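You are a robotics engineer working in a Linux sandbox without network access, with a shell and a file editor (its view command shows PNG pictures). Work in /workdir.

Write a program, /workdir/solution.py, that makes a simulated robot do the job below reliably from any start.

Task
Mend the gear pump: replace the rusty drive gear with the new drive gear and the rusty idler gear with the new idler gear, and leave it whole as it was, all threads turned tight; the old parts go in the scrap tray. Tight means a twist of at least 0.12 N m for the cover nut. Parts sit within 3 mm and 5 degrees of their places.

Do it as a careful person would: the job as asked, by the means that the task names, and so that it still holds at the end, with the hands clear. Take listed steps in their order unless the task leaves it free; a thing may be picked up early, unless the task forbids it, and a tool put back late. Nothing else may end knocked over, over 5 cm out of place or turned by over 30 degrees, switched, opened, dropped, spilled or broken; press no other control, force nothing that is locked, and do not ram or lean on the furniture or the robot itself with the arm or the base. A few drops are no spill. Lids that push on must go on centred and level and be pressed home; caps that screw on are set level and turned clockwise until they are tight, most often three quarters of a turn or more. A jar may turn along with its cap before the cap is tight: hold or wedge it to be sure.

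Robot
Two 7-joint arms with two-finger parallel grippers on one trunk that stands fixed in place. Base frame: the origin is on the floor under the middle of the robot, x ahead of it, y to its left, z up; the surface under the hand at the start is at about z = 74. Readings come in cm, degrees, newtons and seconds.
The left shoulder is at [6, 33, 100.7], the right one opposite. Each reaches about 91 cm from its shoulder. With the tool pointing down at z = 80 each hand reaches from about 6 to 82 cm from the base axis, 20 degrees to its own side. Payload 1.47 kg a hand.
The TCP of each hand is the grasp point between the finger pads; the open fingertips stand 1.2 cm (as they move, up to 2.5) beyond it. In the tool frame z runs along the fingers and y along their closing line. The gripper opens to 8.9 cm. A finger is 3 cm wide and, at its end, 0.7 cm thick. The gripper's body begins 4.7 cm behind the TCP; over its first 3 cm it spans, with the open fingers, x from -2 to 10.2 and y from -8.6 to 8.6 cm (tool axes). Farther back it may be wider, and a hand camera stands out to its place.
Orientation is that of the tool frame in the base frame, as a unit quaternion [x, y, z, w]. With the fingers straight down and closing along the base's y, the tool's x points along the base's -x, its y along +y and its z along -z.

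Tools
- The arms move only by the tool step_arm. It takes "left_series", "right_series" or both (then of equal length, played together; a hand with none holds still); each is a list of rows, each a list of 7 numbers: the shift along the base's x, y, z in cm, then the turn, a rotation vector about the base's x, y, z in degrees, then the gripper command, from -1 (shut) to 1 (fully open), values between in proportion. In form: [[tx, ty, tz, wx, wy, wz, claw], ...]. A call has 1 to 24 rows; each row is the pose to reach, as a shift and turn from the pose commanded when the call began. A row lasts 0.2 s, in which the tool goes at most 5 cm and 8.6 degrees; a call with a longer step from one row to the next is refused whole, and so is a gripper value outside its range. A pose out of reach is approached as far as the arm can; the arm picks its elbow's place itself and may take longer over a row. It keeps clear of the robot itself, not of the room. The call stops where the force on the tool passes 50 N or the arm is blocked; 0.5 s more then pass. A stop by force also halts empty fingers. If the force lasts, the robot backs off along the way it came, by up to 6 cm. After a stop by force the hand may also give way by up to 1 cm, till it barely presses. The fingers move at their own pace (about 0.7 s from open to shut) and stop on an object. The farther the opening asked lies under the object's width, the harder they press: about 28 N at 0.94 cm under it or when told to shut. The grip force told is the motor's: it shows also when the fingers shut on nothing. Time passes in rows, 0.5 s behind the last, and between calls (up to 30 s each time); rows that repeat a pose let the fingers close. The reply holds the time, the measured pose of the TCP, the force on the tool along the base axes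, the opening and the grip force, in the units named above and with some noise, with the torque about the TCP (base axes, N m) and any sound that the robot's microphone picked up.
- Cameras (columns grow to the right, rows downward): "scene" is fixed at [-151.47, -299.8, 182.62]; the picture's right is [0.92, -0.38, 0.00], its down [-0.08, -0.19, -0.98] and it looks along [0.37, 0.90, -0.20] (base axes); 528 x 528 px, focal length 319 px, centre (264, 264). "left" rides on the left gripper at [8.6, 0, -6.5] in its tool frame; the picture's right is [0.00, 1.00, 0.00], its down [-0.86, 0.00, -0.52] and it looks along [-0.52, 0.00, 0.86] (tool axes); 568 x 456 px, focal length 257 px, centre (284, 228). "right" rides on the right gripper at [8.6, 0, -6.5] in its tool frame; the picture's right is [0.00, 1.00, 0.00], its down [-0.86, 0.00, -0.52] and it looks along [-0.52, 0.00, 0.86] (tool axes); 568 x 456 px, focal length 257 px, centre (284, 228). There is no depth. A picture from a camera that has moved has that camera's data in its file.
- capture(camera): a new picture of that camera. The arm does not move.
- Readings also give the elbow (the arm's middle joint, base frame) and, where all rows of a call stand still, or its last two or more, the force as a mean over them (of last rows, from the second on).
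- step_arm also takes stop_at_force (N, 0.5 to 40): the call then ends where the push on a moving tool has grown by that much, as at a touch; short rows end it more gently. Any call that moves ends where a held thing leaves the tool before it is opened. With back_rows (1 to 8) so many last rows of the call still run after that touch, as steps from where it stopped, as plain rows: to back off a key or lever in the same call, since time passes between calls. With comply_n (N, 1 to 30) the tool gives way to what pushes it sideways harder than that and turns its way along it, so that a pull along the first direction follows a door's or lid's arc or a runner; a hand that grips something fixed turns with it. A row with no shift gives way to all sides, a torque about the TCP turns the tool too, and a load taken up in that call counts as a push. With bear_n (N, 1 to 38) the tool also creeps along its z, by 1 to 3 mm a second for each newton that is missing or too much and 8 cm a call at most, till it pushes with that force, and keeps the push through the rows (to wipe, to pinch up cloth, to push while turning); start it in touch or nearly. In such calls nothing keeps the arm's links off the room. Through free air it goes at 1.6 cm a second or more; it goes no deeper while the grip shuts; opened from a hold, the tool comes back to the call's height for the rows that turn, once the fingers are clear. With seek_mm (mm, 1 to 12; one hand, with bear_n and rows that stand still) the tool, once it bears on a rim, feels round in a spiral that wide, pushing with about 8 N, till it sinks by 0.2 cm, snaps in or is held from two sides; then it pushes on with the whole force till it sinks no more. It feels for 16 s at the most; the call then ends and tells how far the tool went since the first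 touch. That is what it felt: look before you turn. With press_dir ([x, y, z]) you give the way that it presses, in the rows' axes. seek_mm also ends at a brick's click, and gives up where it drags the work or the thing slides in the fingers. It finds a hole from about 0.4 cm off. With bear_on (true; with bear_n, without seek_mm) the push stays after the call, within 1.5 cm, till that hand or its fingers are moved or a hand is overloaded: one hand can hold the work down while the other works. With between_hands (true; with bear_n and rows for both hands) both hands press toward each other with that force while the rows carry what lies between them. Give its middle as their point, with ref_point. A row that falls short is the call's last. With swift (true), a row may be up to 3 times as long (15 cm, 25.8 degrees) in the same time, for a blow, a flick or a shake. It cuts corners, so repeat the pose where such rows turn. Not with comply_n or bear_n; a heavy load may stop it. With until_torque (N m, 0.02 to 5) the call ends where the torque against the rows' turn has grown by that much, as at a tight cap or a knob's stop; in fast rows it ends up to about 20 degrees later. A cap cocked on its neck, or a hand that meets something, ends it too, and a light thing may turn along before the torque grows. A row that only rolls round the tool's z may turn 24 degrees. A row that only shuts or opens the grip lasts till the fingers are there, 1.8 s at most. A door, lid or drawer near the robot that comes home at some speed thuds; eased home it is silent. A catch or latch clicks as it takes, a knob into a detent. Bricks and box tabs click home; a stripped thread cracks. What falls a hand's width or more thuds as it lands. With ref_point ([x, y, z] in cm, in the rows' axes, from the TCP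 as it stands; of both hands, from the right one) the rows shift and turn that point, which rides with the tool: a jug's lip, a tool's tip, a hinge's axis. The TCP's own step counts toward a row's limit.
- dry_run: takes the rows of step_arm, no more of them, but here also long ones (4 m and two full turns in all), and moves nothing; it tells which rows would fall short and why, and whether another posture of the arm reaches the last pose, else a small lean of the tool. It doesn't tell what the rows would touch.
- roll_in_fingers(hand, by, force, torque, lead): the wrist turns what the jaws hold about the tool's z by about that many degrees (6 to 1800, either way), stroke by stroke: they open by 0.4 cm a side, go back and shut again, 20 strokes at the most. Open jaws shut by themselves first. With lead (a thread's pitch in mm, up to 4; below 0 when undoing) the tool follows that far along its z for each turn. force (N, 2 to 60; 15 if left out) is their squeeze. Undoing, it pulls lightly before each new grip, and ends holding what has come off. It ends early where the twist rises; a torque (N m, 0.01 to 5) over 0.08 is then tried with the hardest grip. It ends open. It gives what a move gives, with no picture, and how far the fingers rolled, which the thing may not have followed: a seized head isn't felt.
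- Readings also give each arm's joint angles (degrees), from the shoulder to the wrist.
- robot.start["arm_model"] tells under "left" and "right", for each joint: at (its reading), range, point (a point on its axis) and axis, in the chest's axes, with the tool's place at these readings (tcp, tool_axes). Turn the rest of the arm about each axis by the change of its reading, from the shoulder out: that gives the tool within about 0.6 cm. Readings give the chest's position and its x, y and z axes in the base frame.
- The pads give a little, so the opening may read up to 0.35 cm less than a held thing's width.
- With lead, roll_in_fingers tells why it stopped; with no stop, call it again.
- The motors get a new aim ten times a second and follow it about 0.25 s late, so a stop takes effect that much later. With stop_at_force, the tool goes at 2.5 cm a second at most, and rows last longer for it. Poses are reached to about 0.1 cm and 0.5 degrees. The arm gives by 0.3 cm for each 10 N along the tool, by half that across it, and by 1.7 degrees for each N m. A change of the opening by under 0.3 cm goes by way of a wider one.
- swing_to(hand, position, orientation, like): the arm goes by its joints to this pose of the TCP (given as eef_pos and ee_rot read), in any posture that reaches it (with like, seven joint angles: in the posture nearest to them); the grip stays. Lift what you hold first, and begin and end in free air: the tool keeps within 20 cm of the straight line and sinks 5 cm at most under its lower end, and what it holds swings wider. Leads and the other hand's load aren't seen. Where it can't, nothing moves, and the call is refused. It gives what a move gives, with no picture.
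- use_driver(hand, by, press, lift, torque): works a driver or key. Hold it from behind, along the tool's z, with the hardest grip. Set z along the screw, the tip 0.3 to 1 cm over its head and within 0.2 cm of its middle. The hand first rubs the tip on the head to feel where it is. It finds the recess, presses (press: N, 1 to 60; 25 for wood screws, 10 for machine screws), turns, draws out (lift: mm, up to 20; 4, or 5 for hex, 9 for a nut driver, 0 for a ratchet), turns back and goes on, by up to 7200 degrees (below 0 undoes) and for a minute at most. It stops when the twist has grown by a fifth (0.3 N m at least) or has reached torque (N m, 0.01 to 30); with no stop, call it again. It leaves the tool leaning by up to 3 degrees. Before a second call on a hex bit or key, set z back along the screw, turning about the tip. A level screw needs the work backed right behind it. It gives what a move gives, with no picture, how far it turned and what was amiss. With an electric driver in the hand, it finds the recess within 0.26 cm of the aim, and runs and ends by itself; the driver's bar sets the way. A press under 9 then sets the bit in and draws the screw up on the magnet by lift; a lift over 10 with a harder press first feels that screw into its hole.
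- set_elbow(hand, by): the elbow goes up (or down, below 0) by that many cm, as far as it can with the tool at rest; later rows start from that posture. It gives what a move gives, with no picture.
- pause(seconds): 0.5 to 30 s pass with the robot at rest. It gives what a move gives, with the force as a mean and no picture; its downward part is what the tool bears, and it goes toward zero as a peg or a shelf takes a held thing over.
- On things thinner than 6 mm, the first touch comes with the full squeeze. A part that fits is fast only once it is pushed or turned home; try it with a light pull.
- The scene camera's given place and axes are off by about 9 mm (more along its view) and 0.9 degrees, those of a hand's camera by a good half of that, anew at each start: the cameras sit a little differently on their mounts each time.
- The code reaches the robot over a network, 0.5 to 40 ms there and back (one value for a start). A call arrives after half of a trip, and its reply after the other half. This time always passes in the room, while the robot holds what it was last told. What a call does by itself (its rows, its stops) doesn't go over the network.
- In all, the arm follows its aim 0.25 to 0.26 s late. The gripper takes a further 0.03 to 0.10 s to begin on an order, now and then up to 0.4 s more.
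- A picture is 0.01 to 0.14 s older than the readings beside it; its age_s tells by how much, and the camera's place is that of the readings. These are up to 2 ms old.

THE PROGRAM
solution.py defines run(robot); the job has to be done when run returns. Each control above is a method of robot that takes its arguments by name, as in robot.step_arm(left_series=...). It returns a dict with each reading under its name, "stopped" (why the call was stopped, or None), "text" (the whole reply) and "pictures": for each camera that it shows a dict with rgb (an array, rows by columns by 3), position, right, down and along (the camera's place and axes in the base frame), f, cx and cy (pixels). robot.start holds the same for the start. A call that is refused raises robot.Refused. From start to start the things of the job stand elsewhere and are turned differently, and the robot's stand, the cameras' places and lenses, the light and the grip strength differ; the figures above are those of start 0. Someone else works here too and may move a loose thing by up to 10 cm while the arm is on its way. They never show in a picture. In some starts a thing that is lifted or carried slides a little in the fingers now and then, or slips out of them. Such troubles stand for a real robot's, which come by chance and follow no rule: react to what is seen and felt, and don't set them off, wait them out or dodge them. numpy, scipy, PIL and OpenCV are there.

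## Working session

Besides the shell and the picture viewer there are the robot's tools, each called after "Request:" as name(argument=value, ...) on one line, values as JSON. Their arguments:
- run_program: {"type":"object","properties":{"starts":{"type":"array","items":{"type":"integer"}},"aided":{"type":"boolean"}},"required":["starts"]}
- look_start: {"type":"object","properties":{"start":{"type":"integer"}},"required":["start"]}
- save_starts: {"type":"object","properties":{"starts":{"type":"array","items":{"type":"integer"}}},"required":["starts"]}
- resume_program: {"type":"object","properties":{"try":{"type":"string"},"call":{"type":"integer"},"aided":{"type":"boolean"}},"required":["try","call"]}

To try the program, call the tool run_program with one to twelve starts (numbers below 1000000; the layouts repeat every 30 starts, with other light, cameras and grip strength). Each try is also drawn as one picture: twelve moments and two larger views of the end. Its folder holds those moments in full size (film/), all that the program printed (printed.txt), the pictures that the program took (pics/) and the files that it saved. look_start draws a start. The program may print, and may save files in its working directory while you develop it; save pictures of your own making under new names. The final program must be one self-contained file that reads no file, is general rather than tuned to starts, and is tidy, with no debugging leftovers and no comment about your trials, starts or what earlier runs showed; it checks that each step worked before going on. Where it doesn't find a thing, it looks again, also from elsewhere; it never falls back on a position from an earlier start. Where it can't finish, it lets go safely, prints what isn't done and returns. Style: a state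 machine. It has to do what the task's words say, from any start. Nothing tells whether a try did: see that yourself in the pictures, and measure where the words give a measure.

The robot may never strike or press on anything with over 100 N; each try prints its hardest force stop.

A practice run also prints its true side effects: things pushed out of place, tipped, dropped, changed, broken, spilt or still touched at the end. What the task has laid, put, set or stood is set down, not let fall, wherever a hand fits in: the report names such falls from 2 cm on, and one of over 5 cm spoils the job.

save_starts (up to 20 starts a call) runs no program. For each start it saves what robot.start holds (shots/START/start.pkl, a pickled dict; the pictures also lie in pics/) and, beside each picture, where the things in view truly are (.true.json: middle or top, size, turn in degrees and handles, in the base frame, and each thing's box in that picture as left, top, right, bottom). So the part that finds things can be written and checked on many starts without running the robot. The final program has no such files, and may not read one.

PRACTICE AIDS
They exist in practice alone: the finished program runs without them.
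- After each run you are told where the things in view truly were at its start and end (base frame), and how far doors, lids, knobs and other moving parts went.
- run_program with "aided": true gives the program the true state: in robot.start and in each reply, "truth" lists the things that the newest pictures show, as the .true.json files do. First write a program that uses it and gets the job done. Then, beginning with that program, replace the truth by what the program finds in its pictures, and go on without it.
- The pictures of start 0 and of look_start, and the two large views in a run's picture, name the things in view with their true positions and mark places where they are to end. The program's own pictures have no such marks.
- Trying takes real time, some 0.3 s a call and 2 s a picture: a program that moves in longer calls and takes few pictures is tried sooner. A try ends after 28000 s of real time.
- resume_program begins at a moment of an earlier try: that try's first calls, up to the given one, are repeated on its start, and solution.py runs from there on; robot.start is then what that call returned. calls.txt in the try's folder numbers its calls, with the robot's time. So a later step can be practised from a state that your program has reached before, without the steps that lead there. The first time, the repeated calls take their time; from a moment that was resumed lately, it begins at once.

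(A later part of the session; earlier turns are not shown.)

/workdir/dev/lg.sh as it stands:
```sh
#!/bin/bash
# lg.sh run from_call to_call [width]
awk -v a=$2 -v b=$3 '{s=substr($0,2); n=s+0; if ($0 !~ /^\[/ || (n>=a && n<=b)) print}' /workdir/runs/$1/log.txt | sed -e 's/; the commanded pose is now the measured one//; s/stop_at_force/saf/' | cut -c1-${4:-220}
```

View /workdir/runs/038_start127/film.png

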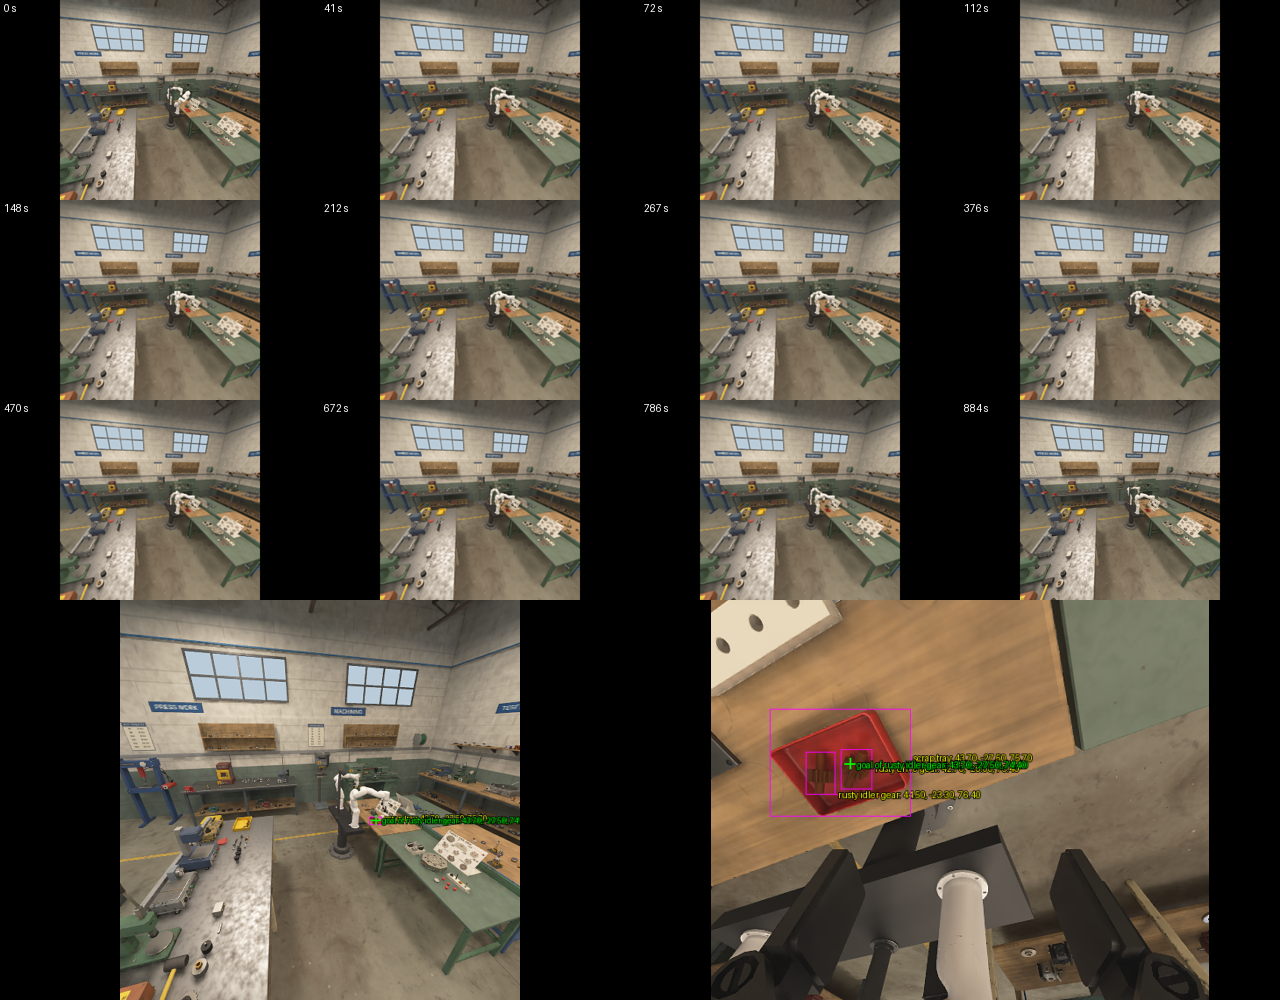

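```bash
cd /workdir/dev; ./lg.sh 038_start127 218 330 215 | grep -v "dry\|TEXT"
```

```text
[218 t 424.0 r 535]   LOOK 29 left aim-tool [ 0.09  0.02 -0.39 -0.11  0.23  0.23]
[218 t 424.0 r 536]   REFIT new drive gear seated score 0.54 change [ 0.    0.01 -0.  ] [-0.1 -0.  -1. ] mid [56.01  0.39 80.44] y-1.1 t0.1 TRUE  0.5s
[218 t 424.0 r 536] STATE pick_up new idler gear rss 368
[220 t 427.0 r 538]    step_ l n8  [ 54.03 -23.9   82.84] F [-0.5, 0.1, -0.7] T [0.01, 0.01, -0.02] op 8.88 0.1 j [42, 58, 11, 57, -1, 54, 54] 
[220 t 427.0 r 538]   GRIP left width 4.0 mounts False lean in part 90 twist,lean 56.0 15.0 gaps 0.29
[222 t 428.1 r 540]   LOOK 30 left aim-tool [ 0.35 -0.18 -0.08 -0.25 -0.14  0.22]
[222 t 428.1 r 541]   REFIT new idler gear  score 0.37 change [ 0.03  0.02 -0.  ] [ 0.   0.  -0.6] mid [ 54.63 -24.36  76.15] y-110.8 t90.1 TRUE  0.1s
[223 t 429.1 r 542]    step_ l n1  [ 54.06 -23.94  81.92] F [-0.8, -0.8, -1.2] T [-0.03, 0.04, -0.05] op 5.49 0.1 j [42, 58, 11, 57, -1, 53, 53] 
[224 t 431.7 r 543]    step_ l n10 {'saf': 6} [ 54.26 -24.13  77.36] F [0.9, -0.3, 0.5] T [0.02, -0.01, 0.03] op 5.49 0.0 j [42, 63, 11, 56, -1, 50, 52] 
[225 t 433.0 r 545]    step_ l n2  [ 54.26 -24.13  77.37] F [-0.11, 0.04, 0.0] T [0.0, 0.02, -0.01] op 4.03 24.9 j [42, 63, 11, 56, -1, 50, 52] 
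[226 t 433.9 r 546]    step_ l n2 {'saf': 15} [ 54.34 -24.03  78.34] F [0.1, 0.9, -1.3] T [-0.02, 0.03, -0.01] op 4.03 25.1 j [42, 62, 11, 56, -1, 50, 52] 
[226 t 433.9 r 546] STATE set_aside new idler gear rss 368
[228 t 437.6 r 550]    step_ l n13  [58.94 15.54 90.66] F [-0.8, 0.6, -2.2] T [-0.01, 0.0, 0.0] op 4.03 24.7 j [14, 20, 4, 101, -2, 59, 19] 
[230 t 438.6 r 551]   LOOK 31 left aim-tool [ 0.21  0.01  0.2  -0.   -0.03 -0.  ]
[230 t 438.6 r 552]   REFIT new idler gear held score 0.47 change [-0.03 -0.04  0.07] [-0.   0.5 -0.2] mid [59.24 15.54 89.31] y-92.0 t90.6 TRUE  0.1s
[230 t 438.6 r 552]   PLACE [59.   15.5  76.09] tilt 90 twist,lean 18.0 0.0 cam -0.0
[231 t 444.1 r 557]    step_ l n24 {'saf': 5} [59.2  15.62 78.89] F [-0.9, 0.0, -0.5] T [-0.02, 0.0, 0.0] op 4.03 25.1 j [15, 30, 4, 107, -3, 43, 20] 
[232 t 446.2 r 559]    step_ l n16 {'saf': 3} [59.23 15.5  77.37] F [0.9, -0.2, 0.1] T [-0.01, 0.01, 0.0] op 4.03 24.7 j [15, 32, 4, 107, -3, 41, 20] stopped in row 7 (left hand): FORCE; lies on the row's line, as f
[233 t 447.4 r 561]    step_ l n2  [59.23 15.5  77.37] F [0.13, 0.16, -0.14] T [0.0, -0.02, 0.01] op 5.49 0.0 j [15, 32, 4, 107, -3, 41, 20] 
[234 t 448.3 r 561]    step_ l n2  [59.21 15.6  84.44] F [0.2, 0.4, -0.7] T [-0.02, -0.01, 0.0] op 5.43 0.1 j [14, 25, 4, 105, -2, 50, 20] 
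[234 t 448.3 r 561] STATE hunt new idler gear rss 368
[236 t 449.3 r 562]    step_ l n2  [59.27 15.56 91.37] F [-0.6, -0.4, -0.9] T [-0.03, 0.01, -0.03] op 8.84 0.1 j [14, 20, 5, 100, -2, 60, 16] 
[238 t 450.4 r 564]   LOOK 32 left aim-tool [-0.23 -0.07 -0.32  0.    0.11 -0.16]
[240 t 452.4 r 566]    step_ l n7  [55.94 16.58 90.71] F [-0.6, -0.1, -0.3] T [0.0, 0.01, -0.03] op 8.9 0.0 j [3, 6, 16, 126, -2, 34, -73] 
[242 t 453.4 r 567]   LOOK 33 left aim-tool [-0.08 -0.04 -0.1   0.   -0.32  0.03]
[244 t 456.1 r 569]    step_ l n10  [52.92 17.29 89.46] F [-0.7, -1.0, -0.2] T [0.01, 0.01, -0.01] op 8.9 0.1 j [6, -2, 13, 146, 1, 6, 75] 
[246 t 457.2 r 571]   LOOK 34 left aim-tool [-0.01  0.26 -0.1  -0.11 -0.06 -0.11]
[246 t 457.2 r 574]   FIND_GEAR idler [59.11 15.55 76.1 ] axis [-1.   -0.   -0.02] 0.30 TRUE  2.4s
[246 t 457.2 r 574]   COLOUR_FITS rusty idler gear False 0.1s
[246 t 457.2 r 574]   COLOUR_FITS new idler gear True 0.1s
[246 t 457.2 r 574]   EXAMINE [59.07 15.5  74.09] 4.0 True [('new idler gear', 'loose')]
[246 t 457.2 r 574] STATE pick_up new idler gear rss 368
[248 t 463.7 r 579]    step_ l n8  [55.21 15.63 82.84] F [0.7, -0.2, -0.4] T [0.01, 0.06, 0.01] op 8.88 0.1 j [-103, -33, 123, 148, -13, -33, 52] 
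[249 t 464.8 r 580]    set_e l n0 {'by': 15} [55.15 15.69 82.81] F [-0.3, 0.6, 0.5] T [-0.02, 0.0, 0.0] op 8.88 0.0 j [-115, -26, 140, 149, 5, -32, 31] 
[249 t 464.8 r 580]   GRIP left width 1.4 mounts True lean in part 45 twist,lean 22.0 47.0 gaps 0.37
[251 t 465.9 r 581]   LOOK 35 left aim-tool [ 0.01  0.02 -0.12 -0.12  0.19 -0.1 ]
[251 t 465.9 r 582]   REFIT new idler gear  score 0.37 change [-0.1  -0.06 -0.  ] [-10.   -0.1   0.8] mid [59.51 15.5  76.12] y118.8 t91.3 TRUE  0.1s
[252 t 467.1 r 583]    step_ l n2  [55.07 15.67 81.84] F [0.6, 0.8, -0.6] T [0.04, 0.01, -0.04] op 2.93 0.0 j [-129, -27, 148, 149, -7, -42, 44] 
[253 t 469.7 r 584]    step_ l n10 {'saf': 6} [55.07 15.77 77.31] F [0.0, -0.4, 1.4] T [-0.02, 0.0, 0.02] op 2.93 0.0 j [-131, -38, 150, 146, -6, -49, 47] 
[254 t 470.8 r 586]    step_ l n2  [55.07 15.77 77.32] F [-0.07, -0.04, -0.03] T [0.03, 0.0, -0.03] op 1.41 24.7 j [-131, -38, 150, 146, -6, -49, 47] 
[256 t 471.8 r 588]    step_ l n2 {'saf': 15} [55.01 15.8  78.1 ] F [1.2, -0.5, -1.7] T [-0.05, 0.1, 0.01] op 1.41 24.4 j [-130, -36, 149, 147, -7, -47, 47] 
[256 t 471.8 r 588] STATE mount new idler gear rss 368
[258 t 477.7 r 594]    step_ l n23  [54.79 -3.8  95.42] F [-0.8, -0.4, -1.4] T [0.01, 0.01, 0.03] op 1.41 24.9 j [10, 34, 54, 96, -74, 81, -64] 
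[259 t 478.8 r 595]    set_e l n0 {'by': 15} [54.83 -3.83 95.42] F [0.2, -0.6, -2.0] T [-0.04, 0.04, -0.01] op 1.41 24.9 j [22, 28, 37, 96, -66, 74, -66] 
[261 t 479.8 r 597]   LOOK 36 left aim-tool [ 0.01 -0.09 -0.15 -0.19  0.27 -0.15]
[261 t 479.8 r 597]   REFIT new idler gear held score 0.28 change [-0.   -0.04  0.  ] [2.1 0.3 0.4] mid [56.03 -3.07 91.07] y-165.7 t1.2 TRUE  0.0s
[261 t 479.8 r 597]   PLACE [56.   -3.21 79.59] tilt 0 twist,lean -112.0 45.0 cam -0.7
[262 t 483.9 r 601]    step_ l n17 {'saf': 5} [54.88 -3.97 87.14] F [0.0, 0.2, -2.0] T [-0.02, 0.04, 0.01] op 1.41 24.1 j [24, 36, 34, 98, -72, 70, -58] 
[263 t 485.6 r 603]    step_ l n15 {'saf': 4} [54.91 -3.97 86.31] F [0.7, 0.0, 0.0] T [-0.04, 0.03, 0.03] op 1.41 25.3 j [24, 36, 33, 98, -72, 70, -57] stopped in row 6 (left hand): FORCE; lies on the row's line, as
[264 t 502.7 r 622]    step_ l n2 {'bear_n': 8, 'seek_mm': 4, 'press_dir': [0, 0, -1]} [54.89 -4.4  86.14] F [-0.73, -0.32, 5.82] T [0.1, -0.13, 0.02] op 1.41 25.2 j [26, 37, 32, 97, -72, 70, -57] 
[265 t 503.7 r 623]    step_ l n12 {'saf': 4} [54.81 -4.37 86.11] F [-0.7, -0.7, -1.5] T [-0.03, 0.02, 0.0] op 1.41 24.6 j [26, 37, 32, 97, -72, 70, -57] stopped in row 2 (left hand): FORCE; lies on the row's line, 
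[266 t 520.9 r 643]    step_ l n2 {'bear_n': 8, 'seek_mm': 4, 'press_dir': [0, 0, -1]} [55.1  -4.29 85.99] F [-1.82, -0.49, 5.91] T [0.08, 0.07, 0.02] op 1.41 24.8 j [28, 39, 30, 93, -69, 73, -56] 
[267 t 522.0 r 645]    step_ l n11 {'saf': 4} [55.11 -4.3  86.  ] F [-2.0, 0.4, 1.3] T [0.08, 0.14, 0.05] op 1.41 24.6 j [28, 39, 30, 93, -69, 73, -56] stopped in row 3 (left hand): FORCE; lies on the row's line, as
[268 t 539.1 r 664]    step_ l n2 {'bear_n': 8, 'seek_mm': 4, 'press_dir': [0, 0, -1]} [54.98 -4.24 85.98] F [-2.86, -1.51, 6.07] T [0.13, -0.01, 0.05] op 1.41 25.5 j [29, 38, 29, 94, -69, 72, -56] 
[269 t 540.2 r 666]    step_ l n11 {'saf': 4} [54.95 -4.24 85.98] F [-0.3, -1.4, 0.4] T [-0.04, 0.01, 0.0] op 1.41 24.9 j [29, 38, 29, 94, -69, 72, -56] stopped in row 3 (left hand): FORCE; lies on the row's line, a
[270 t 556.1 r 684]    step_ l n2 {'bear_n': 8, 'seek_mm': 4, 'press_dir': [0, 0, -1]} [54.03 -4.2  85.77] F [-2.07, -1.31, 5.89] T [-0.15, -0.2, -0.12] op 1.35 24.3 j [30, 37, 28, 95, -68, 72, -54] 
[271 t 557.2 r 686]    step_ l n11 {'saf': 4} [54.01 -4.23 85.76] F [-1.6, -0.4, 0.9] T [-0.04, -0.02, 0.01] op 1.35 24.8 j [30, 37, 28, 95, -68, 72, -54] stopped in row 3 (left hand): FORCE; lies on the row's line,
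[272 t 574.4 r 706]    step_ l n2 {'bear_n': 8, 'seek_mm': 4, 'press_dir': [0, 0, -1]} [54.17 -4.52 85.55] F [-2.5, -2.37, 5.95] T [0.13, -0.01, 0.07] op 1.38 24.6 j [30, 37, 27, 97, -69, 70, -55] 
[272 t 574.4 r 706] PRINT In mount: the new idler gear does not go home
[272 t 574.4 r 706] STATE recover new idler gear rss 368
[273 t 577.8 r 711]    step_ l n14 {'saf': 15} [54.32 -4.49 92.35] F [0.4, 0.3, -2.0] T [-0.03, 0.05, 0.0] op 1.38 24.8 j [29, 30, 29, 95, -64, 73, -62] 
[273 t 577.8 r 711] STATE mount new idler gear rss 368
[275 t 578.9 r 712]    step_ l n2  [54.89 -3.76 95.35] F [0.4, -1.0, -2.3] T [-0.01, 0.05, 0.02] op 1.38 25.1 j [27, 27, 30, 96, -62, 71, -68] 
[277 t 580.0 r 714]   LOOK 37 left aim-tool [-0.03 -0.15 -0.01  0.37 -0.37 -0.11]
[277 t 580.0 r 714]   REFIT new idler gear held score 0.27 change [-0.9  -0.03  0.1 ] [ -1.8 -15.1  -2.4] mid [56.75 -2.58 91.49] y-161.3 t14.7 TRUE  0.0s
[277 t 580.0 r 714]   PLACE [56.   -3.21 79.59] tilt 0 twist,lean -112.0 45.0 cam -0.7
[278 t 584.3 r 720]    step_ l n17 {'saf': 5} [54.98 -3.93 87.51] F [-0.6, 0.5, -1.4] T [-0.03, 0.05, 0.0] op 1.38 24.6 j [28, 33, 27, 98, -68, 67, -60] stopped in row 17 (left hand): FORCE; lies on the row's line, 
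[278 t 584.3 r 720] PRINT In mount: the new idler gear does not go home
[278 t 584.3 r 720] STATE recover new idler gear rss 368
[279 t 587.7 r 724]    step_ l n14 {'saf': 15} [54.94 -3.93 94.57] F [0.4, 0.7, -2.9] T [-0.03, 0.0, 0.0] op 1.38 25.1 j [28, 27, 29, 96, -63, 71, -67] 
[279 t 587.7 r 724] STATE set_aside new idler gear rss 368
[281 t 593.9 r 732]    step_ l n24  [59.79 18.35 95.42] F [0.3, 0.1, -1.4] T [0.06, -0.02, -0.01] op 1.38 25.0 j [-9, 35, 13, 78, 31, 91, 56] 
[283 t 595.0 r 734]   LOOK 38 left aim-tool [-0.1  -0.1  -0.03 -0.36  0.05  0.17]
[283 t 595.0 r 734]   REFIT new idler gear held score 0.29 change [-1.21  0.01  0.35] [  0.4 -21.3   0.9] mid [58.46 16.   91.54] y42.9 t21.0 TRUE  0.1s
[283 t 595.0 r 734]   PLACE [59.   17.   77.89] tilt 0 twist,lean 75.0 45.0 cam -0.7
[284 t 600.5 r 741]    step_ l n24 {'saf': 5} [59.7  18.14 83.25] F [0.6, -0.5, -1.2] T [0.06, -0.02, -0.01] op 1.38 24.7 j [-9, 43, 13, 84, 30, 78, 49] 
[285 t 603.2 r 743]    step_ l n16 {'saf': 3} [59.78 18.2  81.1 ] F [0.8, 0.0, -0.1] T [-0.02, 0.0, 0.01] op 1.38 25.1 j [-9, 46, 13, 84, 30, 77, 48] stopped in row 11 (left hand): FORCE; lies on the row's line, as 
[286 t 604.4 r 744]    step_ l n2  [59.7  18.24 81.1 ] F [-0.18, -0.23, 0.06] T [0.02, 0.03, 0.04] op 2.94 0.0 j [-9, 45, 13, 85, 30, 76, 48] 
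[287 t 605.3 r 745]    step_ l n2  [59.76 18.42 88.16] F [0.5, 0.0, -0.6] T [0.0, 0.01, 0.0] op 2.94 0.1 j [-10, 39, 13, 83, 30, 83, 52] 
[287 t 605.3 r 745] STATE hunt new idler gear rss 368
[289 t 607.8 r 748]    step_ l n9  [56.05 18.14 90.64] F [-0.2, -0.3, 0.9] T [-0.04, -0.04, 0.0] op 8.89 0.1 j [4, 5, 13, 126, -3, 34, 47] 
[291 t 608.8 r 750]   LOOK 39 left aim-tool [-0.18 -0.11  0.02 -0.32 -0.1  -0.1 ]
[293 t 612.0 r 752]    step_ l n9  [59.19 16.92 91.25] F [0.5, -0.4, 0.4] T [-0.01, -0.02, 0.0] op 8.89 0.2 j [-6, 21, 25, 102, -10, 60, -99] 
[295 t 613.1 r 754]   LOOK 40 left aim-tool [-0.09  0.14 -0.17  0.36  0.07  0.13]
[297 t 615.1 r 755]    step_ l n7  [52.82 18.88 89.37] F [-0.2, -0.1, -0.7] T [-0.01, 0.04, -0.02] op 8.89 0.0 j [-11, -3, 29, 147, 9, 6, -142] 
[299 t 616.2 r 757]   LOOK 41 left aim-tool [ 0.06  0.08  0.01  0.24 -0.06  0.2 ]
[299 t 616.2 r 760]   FIND_GEAR idler [59.14 18.37 76.1 ] axis [0.22 0.98 0.02] 0.36 TRUE  2.8s
[299 t 616.2 r 760]   COLOUR_FITS rusty idler gear False 0.2s
[299 t 616.2 r 760]   COLOUR_FITS new idler gear True 0.1s
[299 t 616.2 r 760]   EXAMINE [59.1  17.06 74.09] 4.0 True [('new idler gear', 'loose')]
[299 t 616.2 r 760] STATE pick_up new idler gear rss 368
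[301 t 622.8 r 765]    step_ l n13  [59.74 22.3  82.88] F [0.2, 0.3, 0.0] T [0.02, 0.03, -0.02] op 8.89 0.0 j [-18, 33, 16, 104, 41, 60, -134] 
[301 t 622.8 r 765]   GRIP left width 1.4 mounts True lean in part 45 twist,lean -94.0 44.0 gaps 0.39
[303 t 623.8 r 766]   LOOK 42 left aim-tool [ 0.17 -0.1   0.1   0.22  0.06 -0.07]
[303 t 623.8 r 767]   REFIT new idler gear  score 0.43 change [-0.02  0.01  0.  ] [-0.  -0.   0.6] mid [59.02 17.89 76.09] y165.5 t88.8 TRUE  0.1s
[304 t 625.3 r 768]    step_ l n1  [59.65 22.35 81.8 ] F [-0.6, 0.6, -0.1] T [-0.01, -0.02, -0.01] op 2.86 0.0 j [-18, 34, 16, 104, 41, 59, -135] 
[305 t 627.8 r 769]    step_ l n10 {'saf': 6} [59.85 22.18 77.36] F [1.2, -0.7, 0.3] T [0.0, -0.01, -0.03] op 2.86 0.2 j [-17, 40, 16, 103, 42, 56, -138] 
[306 t 628.9 r 770]    step_ l n2  [59.74 22.19 77.37] F [0.03, 0.03, 0.13] T [0.0, 0.01, -0.05] op 1.39 25.0 j [-17, 39, 16, 104, 42, 55, -138] 
[308 t 632.3 r 775]    step_ l n13 {'saf': 8} [59.2  18.96 81.96] F [0.4, 0.9, -2.1] T [0.01, 0.05, 0.05] op 1.39 24.8 j [31, 26, -11, 110, -21, 45, -70] 
[309 t 633.2 r 776]    step_ l n2 {'saf': 15} [59.   18.92 82.94] F [-0.4, 0.0, -1.7] T [0.02, -0.01, -0.02] op 1.39 24.9 j [31, 25, -11, 110, -21, 46, -70] 
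[309 t 633.2 r 776] STATE mount new idler gear rss 368
[311 t 637.0 r 780]    step_ l n12  [54.77 -3.49 95.5 ] F [0.2, 0.7, -2.0] T [0.01, 0.03, 0.0] op 1.39 24.5 j [51, 16, -4, 109, -56, 47, -80] 
[313 t 638.0 r 782]   LOOK 43 left aim-tool [ 0.06 -0.06 -0.17  0.29 -0.28  0.23]
[313 t 638.0 r 782]   REFIT new idler gear held score 0.47 change [ 0.01 -0.03  0.01] [3.1 0.4 2.9] mid [55.95 -3.14 91.1 ] y41.4 t0.7 TRUE  0.0s
[313 t 638.0 r 782]   PLACE [56.   -3.21 79.59] tilt 0 twist,lean -127.0 45.0 cam -0.7
[314 t 642.1 r 787]    step_ l n17 {'saf': 5} [54.96 -3.57 87.15] F [0.4, 0.0, -2.1] T [-0.02, 0.05, 0.04] op 1.39 25.1 j [51, 24, -5, 110, -64, 41, -69] 
[315 t 644.4 r 790]    step_ l n15 {'saf': 4} [54.87 -3.59 85.2 ] F [-0.2, 0.1, -2.2] T [-0.04, 0.04, -0.01] op 1.39 24.6 j [51, 27, -6, 110, -65, 40, -66] stopped in row 9 (left hand): FORCE; lies on the row's line
[316 t 662.5 r 814]    step_ l n2 {'bear_n': 8, 'seek_mm': 4, 'press_dir': [0, 0, -1]} [54.74 -3.58 83.37] F [-0.41, -1.09, 5.19] T [0.01, -0.12, -0.02] op 1.39 24.8 j [52, 29, -6, 110, -69, 40, -59] 
[317 t 664.7 r 816]    step_ l n2  [54.74 -3.57 83.37] F [0.28, -0.09, -0.27] T [0.02, 0.03, 0.04] op 2.91 0.1 j [52, 29, -6, 110, -69, 40, -59] 
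[318 t 666.4 r 817]    step_ l n2  [54.29 -3.49 89.94] F [-0.6, 0.1, 0.0] T [-0.03, 0.03, -0.05] op 2.91 0.0 j [51, 21, -4, 111, -63, 44, -68] 
[320 t 667.4 r 819]   LOOK 44 left aim-tool [-0.01 -0.01  0.02  0.    0.    0.  ]
[320 t 667.4 r 819]   REFIT new idler gear seated score 0.55 change [-0.    0.01 -0.02] [ 0.  -0.  -5.8] mid [56.   -3.21 79.07] y40.1 t0.0 TRUE  0.4s
[320 t 667.4 r 819] STATE pick_up wear plate rss 368
[322 t 670.5 r 822]    step_ l n10  [45.62 14.26 81.72] F [0.5, 0.7, -0.7] T [0.02, 0.0, 0.0] op 8.9 0.1 j [28, 8, -3, 134, 1, 38, -125] 
[322 t 670.5 r 822]   GRIP left width 5.6 mounts True lean in part 0 twist,lean -124.0 0.0 gaps 0.5
[324 t 671.5 r 823]   LOOK 45 left aim-tool [ 0.02 -0.24  0.2  -0.14 -0.2  -0.03]
[324 t 671.5 r 823]   REFIT wear plate  score 0.47 change [ 0.05  0.04 -0.01] [-0.   0.   0.3] mid [45.63 14.01 74.48] y120.4 t0.2 TRUE  0.1s
[325 t 672.5 r 824]    step_ l n1  [45.76 14.17 80.76] F [-0.7, 0.7, 0.5] T [-0.04, -0.03, 0.02] op 7.05 0.2 j [28, 10, -3, 134, 1, 36, -125] 
[326 t 675.0 r 826]    step_ l n10 {'saf': 6} [45.94 14.1  76.16] F [0.1, -0.6, 0.4] T [0.01, -0.01, -0.02] op 7.05 0.1 j [28, 17, -2, 134, 2, 29, -126] 
[327 t 676.4 r 828]    step_ l n2  [45.91 14.11 76.19] F [-0.15, 0.63, 0.51] T [-0.14, 0.12, -0.09] op 5.61 24.5 j [28, 17, -2, 134, 2, 29, -126] 
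[328 t 677.3 r 830]    step_ l n2 {'saf': 15} [45.81 14.04 77.23] F [-0.7, 0.4, -4.0] T [0.01, -0.04, 0.03] op 5.61 25.0 j [28, 15, -2, 135, 1, 31, -125] 
[328 t 677.3 r 830] STATE mount wear plate rss 368
[328 t 677.3 r 830] PRINT In mount: no hand has a clear way there
[328 t 677.3 r 830] STATE recover wear plate rss 368
[329 t 680.7 r 836]    step_ l n14 {'saf': 15} [45.97 13.98 84.26] F [0.2, -0.1, -3.4] T [0.04, -0.04, 0.02] op 5.61 25.3 j [27, 6, -2, 132, 0, 42, -125] 
[329 t 680.7 r 836] STATE mount wear plate rss 368
[329 t 680.7 r 836] PRINT In mount: no hand has a clear way there
[329 t 680.7 r 836] STATE recover wear plate rss 368
[330 t 683.4 r 840]    step_ l n11 {'saf': 15} [45.98 14.09 89.66] F [0.2, -0.4, -4.1] T [0.01, -0.01, -0.05] op 5.61 24.7 j [27, 0, -2, 129, 0, 51, -125] 
[330 t 683.4 r 840] STATE set_aside wear plate rss 368
```

```bash
cd /workdir/dev; ./lg.sh 038_start127 330 402 200 | grep -v "dry\|TEXT\|LOOK"; cat fake2.py; cat t85.py
```

```text
[330 t 683.4 r 840]    step_ l n11 {'saf': 15} [45.98 14.09 89.66] F [0.2, -0.4, -4.1] T [0.01, -0.01, -0.05] op 5.61 24.7 j [27, 0, -2, 129, 0, 51, -125] 
[330 t 683.4 r 840] STATE set_aside wear plate rss 368
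[332 t 685.0 r 843]    step_ l n4  [59.52 17.1  89.81] F [0.8, 0.5, -3.5] T [0.04, 0.02, -0.02] op 5.61 24.9 j [24, 21, -8, 102, 3, 58, -136] 
[334 t 686.0 r 848]   REFIT wear plate held score 0.54 change [ 0.01 -0.05  0.08] [0.1 0.5 0.2] mid [59.2  17.01 88.02] y120.0 t0.4 TRUE  0.0s
[334 t 686.0 r 848]   PLACE [59.   17.   74.09] tilt 0 twist,lean -133.0 0.0 cam 0.0
[335 t 691.5 r 856]    step_ l n24 {'saf': 5} [59.56 17.17 78.01] F [-0.5, 0.1, -4.0] T [0.01, -0.02, -0.04] op 5.61 25.2 j [22, 31, -6, 107, 4, 42, -136] 
[336 t 692.3 r 857]    step_ l n1 {'saf': 5} [59.6  17.19 77.62] F [0.3, 0.2, -3.1] T [-0.02, 0.0, 0.01] op 5.61 24.6 j [23, 32, -8, 107, 6, 42, -137] 
[337 t 694.3 r 860]    step_ l n16 {'saf': 3} [59.51 17.18 76.25] F [-0.2, 0.3, -2.9] T [0.04, 0.03, 0.03] op 5.61 25.1 j [23, 33, -7, 107, 6, 40, -138] stopped in row 7 (left hand): FORCE; lies on th
[338 t 695.5 r 861]    step_ l n2  [59.51 17.18 76.25] F [0.04, -0.06, -0.6] T [0.03, 0.01, 0.0] op 7.04 0.0 j [23, 33, -7, 107, 6, 40, -138] 
[339 t 696.4 r 862]    step_ l n2  [59.43 17.45 83.16] F [0.1, 0.3, -1.1] T [0.01, 0.01, 0.01] op 7.04 0.0 j [23, 26, -7, 106, 4, 48, -136] 
[339 t 696.4 r 862] STATE hunt wear plate rss 368
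[341 t 698.3 r 863]    step_ l n6  [59.49 17.26 90.84] F [0.1, -0.2, 0.1] T [0.04, -0.01, 0.02] op 8.88 0.0 j [32, 21, -17, 101, 7, 60, -80] 
[345 t 701.6 r 867]    step_ l n8  [56.19 17.88 90.59] F [-0.1, 0.6, -0.1] T [0.01, -0.01, 0.03] op 8.88 0.2 j [47, 6, -31, 127, 6, 33, 41] 
[349 t 705.3 r 871]    step_ l n10  [53.41 18.87 89.32] F [-0.5, -0.3, -0.1] T [0.02, 0.02, -0.03] op 8.88 0.0 j [40, -2, -24, 146, -3, 7, -103] 
[351 t 706.3 r 874]   FIND_FLAT [59.26 17.05 74.07] [  0.   -0.  119.6] 0.61 TRUE  1.8s
[351 t 706.3 r 874]   COLOUR_FITS wear plate True 0.0s
[351 t 706.3 r 874]   EXAMINE [59.26 17.04 74.09] 4.0 True [('wear plate', 'bench')]
[351 t 706.3 r 874] STATE pick_up wear plate rss 368
[353 t 711.8 r 878]    step_ l n14  [59.49 17.15 81.91] F [-0.6, 0.0, 0.9] T [0.0, 0.0, 0.0] op 8.88 0.1 j [41, 30, -28, 106, 18, 48, 34] 
[353 t 711.8 r 878]   GRIP left width 5.6 mounts True lean in part 0 twist,lean 46.0 0.0 gaps 0.48
[355 t 712.9 r 880]   REFIT wear plate  score 0.45 change [ 0.   -0.02 -0.01] [ 0. -0.  0.] mid [59.27 17.03 74.46] y119.6 t0.0 TRUE  0.1s
[356 t 713.8 r 881]    step_ l n1  [59.54 17.13 80.92] F [0.8, 0.4, 0.4] T [0.01, 0.02, -0.03] op 7.09 0.1 j [41, 31, -27, 106, 19, 47, 33] 
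[357 t 716.3 r 882]    step_ l n10 {'saf': 6} [59.47 17.08 76.28] F [-0.2, -0.3, -0.6] T [-0.01, 0.01, 0.0] op 7.09 0.1 j [39, 36, -24, 107, 22, 42, 32] 
[358 t 718.0 r 885]    step_ l n2  [59.48 17.09 76.29] F [0.08, 0.08, 0.19] T [0.02, 0.18, 0.0] op 5.6 24.5 j [39, 36, -24, 107, 22, 42, 32] 
[359 t 718.9 r 886]    step_ l n2 {'saf': 15} [59.41 17.14 77.45] F [-0.5, 0.4, -4.1] T [0.01, -0.07, 0.04] op 5.6 25.3 j [39, 34, -25, 107, 21, 43, 32] 
[359 t 718.9 r 886] STATE mount wear plate rss 368
[359 t 718.9 r 886] PRINT In mount: no hand has a clear way there
[359 t 718.9 r 886] STATE recover wear plate rss 368
[360 t 722.3 r 891]    step_ l n14 {'saf': 15} [59.38 17.05 84.36] F [-1.1, 0.7, -3.6] T [-0.04, 0.01, -0.02] op 5.6 24.5 j [41, 27, -28, 106, 16, 51, 35] 
[360 t 722.3 r 891] STATE mount wear plate rss 368
[360 t 722.3 r 891] PRINT In mount: no hand has a clear way there
[360 t 722.3 r 891] STATE recover wear plate rss 368
[361 t 725.0 r 895]    step_ l n11 {'saf': 15} [59.42 17.13 89.78] F [-0.4, 1.1, -4.2] T [0.04, -0.03, -0.04] op 5.6 24.5 j [44, 23, -31, 102, 14, 58, 37] 
[361 t 725.0 r 895] STATE set_aside wear plate rss 368
[363 t 726.4 r 897]    step_ l n3  [53.34 15.48 89.89] F [0.6, 0.8, -3.8] T [-0.07, 0.03, -0.05] op 5.6 24.2 j [46, 12, -27, 116, 7, 54, 15] 
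[365 t 727.5 r 900]   REFIT wear plate held score 0.70 change [-0.12 -0.04  0.05] [ 0.2 -0.   0.1] mid [52.95 15.44 87.95] y90.0 t0.2 TRUE  0.0s
[365 t 727.5 r 900]   PLACE [53.   15.5  74.09] tilt 0 twist,lean 20.0 0.0 cam 0.0
[366 t 733.0 r 906]    step_ l n24 {'saf': 5} [53.42 15.56 77.78] F [0.0, 0.0, -4.6] T [0.0, -0.01, 0.0] op 5.6 23.9 j [43, 25, -24, 120, 17, 38, 8] 
[367 t 735.1 r 909]    step_ l n16 {'saf': 3} [53.48 15.6  76.31] F [0.2, 0.0, -2.9] T [0.02, -0.02, 0.0] op 5.6 24.7 j [42, 27, -22, 120, 18, 36, 7] stopped in row 8 (left hand): FORCE; lies on the r
[368 t 736.3 r 910]    step_ l n2  [53.49 15.59 76.3 ] F [0.19, -0.01, -0.34] T [-0.03, -0.01, 0.01] op 7.08 0.1 j [42, 28, -22, 120, 18, 36, 7] 
[369 t 737.2 r 911]    step_ l n2  [53.66 15.77 83.33] F [0.3, 0.4, -1.1] T [-0.01, 0.0, -0.02] op 7.08 0.1 j [44, 19, -26, 119, 12, 45, 11] 
[369 t 737.2 r 911] STATE hunt wear plate rss 368
[371 t 738.9 r 912]    step_ l n5  [53.41 15.7  91.25] F [-0.2, 1.1, -0.2] T [0.04, 0.0, -0.02] op 8.88 0.1 j [41, 10, -22, 114, 5, 56, -19] 
[375 t 742.0 r 915]    step_ l n7  [53.45 15.68 91.15] F [-0.3, 0.6, 0.2] T [-0.01, 0.02, 0.0] op 8.88 0.1 j [53, 12, -35, 114, 8, 56, 99] 
[379 t 746.1 r 919]    step_ l n12  [53.55 15.63 91.17] F [0.5, -0.1, -0.6] T [-0.01, 0.01, -0.01] op 8.88 0.1 j [32, 10, -12, 114, 2, 56, -137] 
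[381 t 747.1 r 922]   FIND_FLAT [53.23 15.59 74.04] [-0. -0. 90.] 0.62 TRUE  1.6s
[381 t 747.1 r 922]   COLOUR_FITS wear plate True 0.0s
[381 t 747.1 r 922]   EXAMINE [53.26 15.58 74.09] 4.0 True [('wear plate', 'bench')]
[381 t 747.1 r 922] STATE pick_up wear plate rss 368
[383 t 751.5 r 925]    step_ l n10  [53.73 15.61 81.99] F [0.4, -0.1, 1.0] T [0.02, 0.03, -0.04] op 8.88 0.0 j [42, 20, -23, 119, 12, 43, 12] 
[383 t 751.5 r 925]   GRIP left width 5.6 mounts True lean in part 0 twist,lean 20.0 0.0 gaps 0.45
[385 t 752.5 r 927]   REFIT wear plate  score 0.59 change [-0.03  0.01 -0.02] [-0.  -0.   0.5] mid [53.19 15.6  74.43] y90.4 t0.0 TRUE  0.1s
[386 t 753.9 r 928]    step_ l n1  [53.58 15.62 80.97] F [0.2, -0.5, 0.1] T [-0.01, 0.02, 0.01] op 7.1 0.1 j [42, 21, -23, 120, 13, 41, 11] 
[387 t 756.5 r 930]    step_ l n10 {'saf': 6} [53.46 15.51 76.57] F [-2.1, 0.5, 4.0] T [-0.17, 0.07, -0.07] op 7.15 1.7 j [42, 27, -22, 120, 18, 36, 8] 
[388 t 757.5 r 932]    step_ l n2  [53.74 15.29 77.13] F [-2.61, -0.92, 8.27] T [-0.08, -0.04, 0.03] op 3.92 0.3 j [41, 26, -22, 120, 18, 36, 8] stopped in row 1 (left hand): the force on the tool pas
[389 t 758.6 r 933]    step_ l n2  [53.7  15.29 77.1 ] F [-0.03, 0.44, 0.43] T [0.01, 0.01, -0.01] op 7.08 0.1 j [42, 26, -22, 120, 18, 36, 8] 
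[389 t 758.6 r 933] PRINT In pick_up: the fingers shut to 3.9 cm on the wear plate, not to 5.6
[389 t 758.6 r 933] STATE recover wear plate rss 368
[390 t 759.6 r 933]    step_ l n2  [53.59 15.27 83.91] F [0.3, -0.6, -0.8] T [-0.01, -0.02, -0.03] op 7.08 0.0 j [44, 18, -25, 119, 12, 44, 12] 
[390 t 759.6 r 933] STATE hunt wear plate rss 368
[392 t 761.0 r 935]    step_ l n4  [50.1  16.74 90.49] F [0.0, -0.3, -0.6] T [0.03, -0.01, 0.02] op 8.87 0.1 j [46, -5, -26, 138, -4, 32, 18] 
[396 t 764.1 r 938]    step_ l n7  [50.09 16.7  90.53] F [0.2, -0.9, 0.8] T [0.01, 0.01, 0.03] op 8.87 0.0 j [51, -5, -30, 138, -5, 31, -102] 
[400 t 767.0 r 941]    step_ l n6  [53.07 15.46 91.  ] F [-0.2, 0.3, 0.1] T [0.0, -0.02, -0.02] op 8.87 0.0 j [55, 12, -36, 115, 8, 56, -51] 
[402 t 768.0 r 944]   FIND_FLAT [48.45 12.64 74.04] [ -0.   -0.  103.5] 0.64 TRUE  1.8s
[402 t 768.0 r 944]   COLOUR_FITS wear plate True 0.1s
[402 t 768.0 r 944]   EXAMINE [53.19 15.6  74.09] 4.0 True [('wear plate', 'bench')]
[402 t 768.0 r 944] STATE pick_up wear plate rss 368
"""Offline planner Monte Carlo from saved states: parts are dropped at random poses; vision is replaced by a simple truth."""
import sys,pickle,os,time,glob
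os.makedirs('/tmp/fk',exist_ok=True); os.chdir('/tmp/fk')
src=open(os.environ.get('SRC','/workdir/solution.py')).read(); exec(compile(src,'/workdir/solution.py','exec'))
_pk.dump=lambda *a:None; _dump=lambda *a:None
class Done(BaseException): pass
class Fake:
    class Refused(Exception): pass
    def __init__(s,rd):
        s.start=rd; s.t=0
        s.P={h:pose(rd[h+'_eef_pos'],Rotation.from_quat(rd[h+'_ee_rot']).as_matrix()) for h in('left','right')}
        s.op={h:rd[h+'_opening'] for h in s.P}
    def reply(s,stopped=None,fz=0):
        r={'stopped':stopped,'time':round(s.t,1),'chest position':s.start['chest position']}
        for h,P in s.P.items():
            r.update({h+'_eef_pos':P[:3,3].tolist(),h+'_ee_rot':Rotation.from_matrix(P[:3,:3]).as_quat().tolist(),h+'_opening':s.op[h],h+'_contact_force':[0,0,fz],h+'_wrist_torque':[0,0,0.3],h+'_gripper_force':0,h+'_joint angles':[0]*7})
        return r
    def pause(s,seconds): s.t+=seconds; return s.reply()
    def swing_to(s,hand,position,orientation,like): s.t+=3.5; s.P[hand]=pose(position,Rotation.from_quat(orientation).as_matrix()); return s.reply()
    def dry_run(s,**k):
        (n,rows),=k.items(); h=n[:-7]; H=getattr(_G['job'],h)
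        return 'every row is in reach' if all(H.spare_reach(nudged(s.P[h],np.array(r[:6])))>0 for r in rows) else 'short'
    def step_arm(s,stop_at_force=None,until_torque=None,bear_n=None,press_dir=None,**k):
        (n,rows),=k.items(); h=n[:-7]; P0=s.P[h]; j=_G['job']; H=getattr(j,h); assert len(rows)<=24
        for r in rows:
            Q=nudged(P0,np.array(r[:6])); d=rotvec(Q@inv(s.P[h])); a=np.linalg.norm(d); s.t+=0.2
            roll=a>1 and abs(unit(d)@Q[:3,2])>0.9995
            if np.linalg.norm((Q-s.P[h])[:3,3])>5 or a>(24 if roll else 8.6): raise s.Refused(f'step {a} {(Q-s.P[h])[:3,3]}')
            if stop_at_force and H.part and Q[2,3]<s.P[h][2,3]-1e-6 and stop_at_force!=8:
                p=H.part; W=Q@p.pose
                g=apply(W,p.model.corners)[:,2].min()-j.scene.level-0.4*(_G['state']=='scrap')
                if g<0: s.P[h]=lifted(Q,-g); s.t+=.5; return s.reply('touch')
            if stop_at_force==3 and _G['state']=='drag': return s.reply('touch')
            s.P[h]=Q; want=(r[6]+1)/2*8.9
            if want<0.8 and _G['state']!='drag': want=H.grip.width if H.part else _G['width']
            s.op[h]=want
        s.t+=.5
        return s.reply()
def settled(part,P,level):
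    m=part.model; spot=np.r_[P[:2,3],level]; z=P[:3,2]; t=angle_between(z,Z)
    if part.kind=='nut':
        mid=np.r_[apply(P,Z*.75)[:2],level]
        R=swing(z,Z*np.sign(z[2]))@P[:3,:3] if abs(z[2])>.7 else rot(Z*heading(z))@rot(Y*90)@rot(Z*30)
        if abs(z[2])>.7: R=rot(Z*heading(R[:,0]))
        return resting(m,R,mid-R[:,2]*.75*(1,1,0))
    if part.is_flat: return resting(m,rot(Z*heading(P[:3,0])),spot)
    if t<8: return resting(m,swing(z,Z)@P[:3,:3],spot)
    return resting(m,swing(z,rot(Z*heading(z))@rot(Y*(90 if t>80 else 65))@Z)@P[:3,:3],spot)
def hunt(s):
    p=s.part; p.pose=settled(p,p.pose,s.scene.level); p.where=s.scene.whereabouts(p); _G['trail'].append(f'hunt{(p.middle-s.scene.pump[:3,3])[:2].round().astype(int).tolist()}')
    if s.left.parked: s.go(s.left,s.left.posed(np.r_[p.middle[:2],s.scene.level+17],0))
    return s.choose
def mount(s):
    h,p=s.holder,s.part; s.carry_over(h,lambda:[(0.0,seat) for seat in s.scene.seats(p)]); raise Done
_take=Hand.take
def take(s,part,grip,lying): _G['width']=grip.width; _G['trail'].append(f'take{grip.width}{s.side[0]}'); _take(s,part,grip,lying)
Hand.take=take; Repair.hunt=hunt; Repair.mount=mount; _state('hunt'); _state('mount')
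Repair.sight=lambda *a:None; Repair.load_has_slid=lambda *a:False; Repair.tray_has_moved=lambda *a:False; Hand.look=lambda s:None
def print(*a): log('PRINT',*a); _G['trail'].append('!'+str(a[0])[3:28])
def load(f):
    blob=open(f).read(); d=_pk.loads(_zl.decompress(_b64.b64decode(blob)))
    j,st=_restore(_Proxy(Fake(d['readings'])),blob); _G['job']=j; _G['trail']=[]
    for h in j.hands: h.aim=h.tool
    run=os.path.dirname(f); c='/tmp/fk/bare_'+os.path.basename(run)+'.npy'
    if not os.path.exists(c):
        vs=[]
        for k in range(1,11):
            v=pickle.load(open(f'{run}/v{k:03d}.pkl','rb')); vs.append(View(v['pic'],getattr(j,v['cam']).mount,v['opening']))
        np.save(c,bare_bench(vs,j.scene.level))
    j.scene.bare=np.load(c); j.scene.inland=inland(j.scene.bare)
    return j,st
def play(j,st):
    n=len(j.jobs); ch=Repair.choose
    def choose(s):
        if s.part.where==s.goal: raise Done
        return ch(s)
    choose.__name__='choose'; j.choose=choose.__get__(j)
    try: j.run(getattr(j,st)); return False
    except Done: return True
def states(pattern,name,goal):
    out={}
    for r in sorted(glob.glob('/workdir/runs/0[12][6-9]_start*')+glob.glob('/workdir/runs/023_start*'),reverse=True):
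        for f in sorted(glob.glob(r+'/s*_'+pattern+'.b64')):
            try: d=_pk.loads(_zl.decompress(_b64.b64decode(open(f).read())))
            except Exception: continue
            if d['jobs'] and d['parts'][d['jobs'][0][0]]['name']==name and d['jobs'][0][1]==goal:
                out.setdefault(int(r.split('start')[1])%30,f); break
    return out
exec(open('/workdir/dev/fake2.py').read())
for name,lay,d,yaw in (('wear plate',25,(-8.5,-2.6),342),('pump cover',10,(5.7,2.4),195),('wear plate',29,(-.5,-20.7),159),('pump cover',17,(14,-8.5),57)):
    S=states('pick_up',name,'pump'); j,st=load(S[lay]); sc=j.scene; p=j.part
    p.pose=settled(p,pose(sc.pump[:3,3]+(*d,0),rot(Z*yaw)),sc.level); p.where='lost'
    _bi.print(name,lay,[(round(c,1),w[:2].round(1).tolist()) for c,w in sc.drags(p)],sc.gaps(p.model.corners,[p.pose],p).round(1),[(q.name,(q.pose-sc.pump)[:2,3].round().tolist()) for q in sc.placed(p) if q.where!='pump'])
    r=play(j,'hunt'); _bi.print(r,[x for x in _G['trail'] if x[0]!='!'])
```

```bash
cd /workdir/dev; sed -n 95,222p p1_models.py
```

```text
    With elbow_room, edges of different prisms that look closer than so many pixels are left out.
    The hands keep clear of its solids, by an extra margin where its pose is only roughly known.
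    """

    def __init__(self, prisms, screens=(), elbow_room=0.0, solids=(), margin=0.0):
        self.prisms, self.screens, self.elbow_room, self.margin = list(prisms), list(screens), elbow_room, margin
        self.solids = list(solids) or [p for p in self.prisms + self.screens if p.z1 > p.z0]
        self.corners = np.vstack([p.corners for p in self.solids])

    def gap(self, points, limit):
        """How near the points come to the part, if that is less than the limit."""
        reach = limit + self.margin
        near = points[((points > self.corners.min(0) - reach) & (points < self.corners.max(0) + reach)).all(1)]
        return min([reach] + [p.distance(near).min() for p in self.solids if len(near)]) - self.margin

    def hides(self, points, eye):
        return np.any([p.hides(points, eye) for p in self.prisms + self.screens], axis=0)

    def edges(self, eye, focal):
        parts = [p.edges(eye) for p in self.prisms]
        points, tangents = map(np.vstack, zip(*parts))
        seen = ~self.hides(points, eye)
        if self.elbow_room:
            owner = np.concatenate([np.full(len(p), k) for k, (p, _) in enumerate(parts)])[seen]
            rays, runs = unit(points[seen] - eye), tangents[seen]
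            gaps = focal * (rays[:, None] - rays[None])
            aside = np.abs(np.einsum("ijk,ik->ij", gaps, unit(np.cross(rays, runs))))
            near = (aside < self.elbow_room) & (np.linalg.norm(gaps, axis=2) < 2 * self.elbow_room)
            seen[seen] = ~(near & (owner[:, None] != owner[None])).any(1)
        return points[seen], tangents[seen]


STUD_Y, BORE_Y = 5.8, 1.8
DECK_Z, STUD_Z = 6.5, 10.3
PLATE_H, COVER_H, NUT_H = 0.8, 1.6, 1.5
LID_Z = DECK_Z + PLATE_H + COVER_H
NUT_FLATS, PITCH = 1.7, 0.15
SHAFT_R, TEETH_R, TEETH_H, JOURNAL = 0.7, 2.05, 2.0, 2.9
FLANGE_W = 5.6
TRAY_H, TRAY_FLOOR = 3.45, 0.4


def flange(grown=0.0):
    """The outline that the pump's body, wear plate and cover share."""
    return hull(*(circle(r + grown, 0, s * y, 72)
                  for r, y in ((FLANGE_W / 2, BORE_Y), (1.3, STUD_Y)) for s in (1, -1)))


FLANGE = flange()
HEXAGON = circle(NUT_FLATS / np.sqrt(3), corners=6)
STUD_HOLES = [circle(0.63, 0, s * STUD_Y) for s in (1, -1)]
BORES = [circle(0.83, 0, s * BORE_Y) for s in (1, -1)]
TOOTH = [(1.42, 0.19), (1.62, 0.21), (1.80, 0.19), (1.94, 0.14), (TEETH_R, 0.08)]
TEETH = np.array([(rot(Z * 30 * k) @ [np.sqrt(r * r - w * w), w, 0])[:2] for k in range(12)
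                  for r, w in [(r, -w) for r, w in TOOTH] + TOOTH[::-1]])


def gear_model(foot, top, ends=True):
    """The origin is the middle of the teeth; z runs to the end that is up in the pump."""
    shafts = [Prism(circle(SHAFT_R), z0, z1, spacing=0.2, rims=rims)
              for z0, z1, rims in ((0.1 - foot, -TEETH_H / 2, [1]), (TEETH_H / 2, top - 0.1, [0]))]
    tips = [Prism(circle(SHAFT_R - 0.05), z, z, spacing=0.2) for z in (0.05 - foot, top - 0.05) if ends]
    return Model([Prism(TEETH, -TEETH_H / 2, TEETH_H / 2, spacing=0.2), *shafts, *tips])


def pump_model():
    """The closed pump. The origin is on the bench, and y runs from the idler to the drive gear."""
    marks = [circle(0.48, x, y) for x in (-4.1, 4.1) for y in (-7.59, 7.59)]
    marks += [circle(0.76, -4.01, 2.07), rectangle(-4.73, -3.48, 3.13, 6.6)]
    return Model([Prism(rectangle(-4.92, 4.92, -8.46, 8.46), 0, 0, spacing=0.5),
                  Prism(rectangle(-5, 5, -8.49, 8.49), 0.92, 0.92, spacing=0.7),
                  *(Prism(m, 1.02, 1.02, spacing=0.3) for m in marks),
                  Prism(FLANGE, 1.0, 1.0, spacing=0.5),
                  Prism(flange(-0.04), LID_Z - 0.09, LID_Z - 0.09, spacing=0.4),
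                  Prism(circle(1.02, 0, BORE_Y), LID_Z + 0.5, LID_Z + 0.5)],
                 [Prism(rectangle(-4.92, 4.92, -8.46, 8.46), 0, 0.92), Prism(flange(-0.03), 1.0, LID_Z - 0.1),
                  Prism(rectangle(-4.2, 4.2, -1.1, 1.1), 4.3, 6.45),
                  Prism(circle(0.8, 0, BORE_Y), LID_Z, LID_Z + 2.3),
                  *(Prism(circle(1.1, 0, s * STUD_Y), LID_Z, LID_Z + NUT_H) for s in (1, -1))], elbow_room=3.0)


def body_model():
    """The pump without its loose parts."""
    pockets = [circle(2.2, 0, s * BORE_Y) for s in (1, -1)]
    return Model([Prism(FLANGE, DECK_Z - TEETH_H, DECK_Z, pockets)],
                 [Prism(FLANGE, 1.0, DECK_Z - TEETH_H), Prism(rectangle(-5, 5, -8.5, 8.5), 0, 1.0),
                  Prism(rectangle(-4.2, 4.2, -1.1, 1.1), 4.3, 6.45),
                  *(Prism(circle(0.5, 0, s * STUD_Y), DECK_Z, STUD_Z) for s in (1, -1))])


def leaflet_model():
    """The leaflet's board, with x running up from the middle of its lower edge."""
    panels = [rectangle(x0, x1, y, y + 10.1) for x0, x1 in ((0.85, 14.0), (14.0, 27.3))
              for y in (-20.2, -10.1, 0.0, 10.1)]
    marks = panels[::2] + [rectangle(4.0, 9.3, -19.8, -10.7), rectangle(0.1, 29.7, -21, 21)]
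    return Model([Prism(m, 0, 0, spacing=0.8) for m in marks],
                 solids=[Prism(marks[-1], -5, 0), Prism(rectangle(2.5, 20, -21, 21), -17.5, -5)], margin=0.8)


def tray_model():
    rim = hull(*(circle(1.0, x, y) for x in (-5.45, 5.45) for y in (-7.9, 7.9)))
    walls = [rectangle(x, x + 0.4, -9, 9) for x in (-6.5, 6.1)] + [rectangle(-6.5, 6.5, y, y + 0.4) for y in (-9, 8.6)]
    return Model([Prism(rim, TRAY_H, TRAY_H, spacing=0.5), Prism(rim, 0, 0, spacing=1.0)],
                 [Prism(w, 0, TRAY_H - 0.05) for w in walls] + [Prism(rim, 0, TRAY_FLOOR)], margin=0.1)


GEAR_TOP = {"drive": 5.6, "idler": 2.9}
GEAR_FOOT = TEETH_H / 2 + JOURNAL
MODELS = {
    "pump": pump_model(),
    "body": body_model(),
    "drive": gear_model(GEAR_FOOT, GEAR_TOP["drive"]),
    "idler": gear_model(GEAR_FOOT, GEAR_TOP["idler"]),
    "gear": gear_model(GEAR_TOP["idler"], GEAR_TOP["idler"], ends=False),
    "tray": tray_model(),
    "rack": Model([Prism(rectangle(-2.8, 2.8, -11.35, 11.35), 0, 3.5,
                         [circle(0.8, 0, y) for y in (-8.25, -2.75, 2.75, 8.25)], spacing=0.6, creased=True)],
                  [Prism(rectangle(-1.2, 1.2, -13.7, 13.7), 0, 0.5)], margin=0.1),
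    "leaflet": leaflet_model(),
    "nut": Model([Prism(0.976 * HEXAGON, 0.035, NUT_H - 0.035, [circle(0.53)], spacing=0.15, creased=True)],
                 solids=[Prism(HEXAGON, 0, NUT_H)]),
    "plate": Model([Prism(FLANGE, 0, PLATE_H, STUD_HOLES + BORES)]),
    "cover": Model([Prism(FLANGE, 0, COVER_H, STUD_HOLES),
                    Prism(circle(1.05, 0, BORE_Y), COVER_H + 0.5, COVER_H + 0.5, spacing=0.15),
                    Prism(circle(1.03, 0, -BORE_Y), COVER_H + 0.1, COVER_H + 0.1),
                    *(Prism(bore, 0, 0, spacing=0.15) for bore in BORES)]),
}
```

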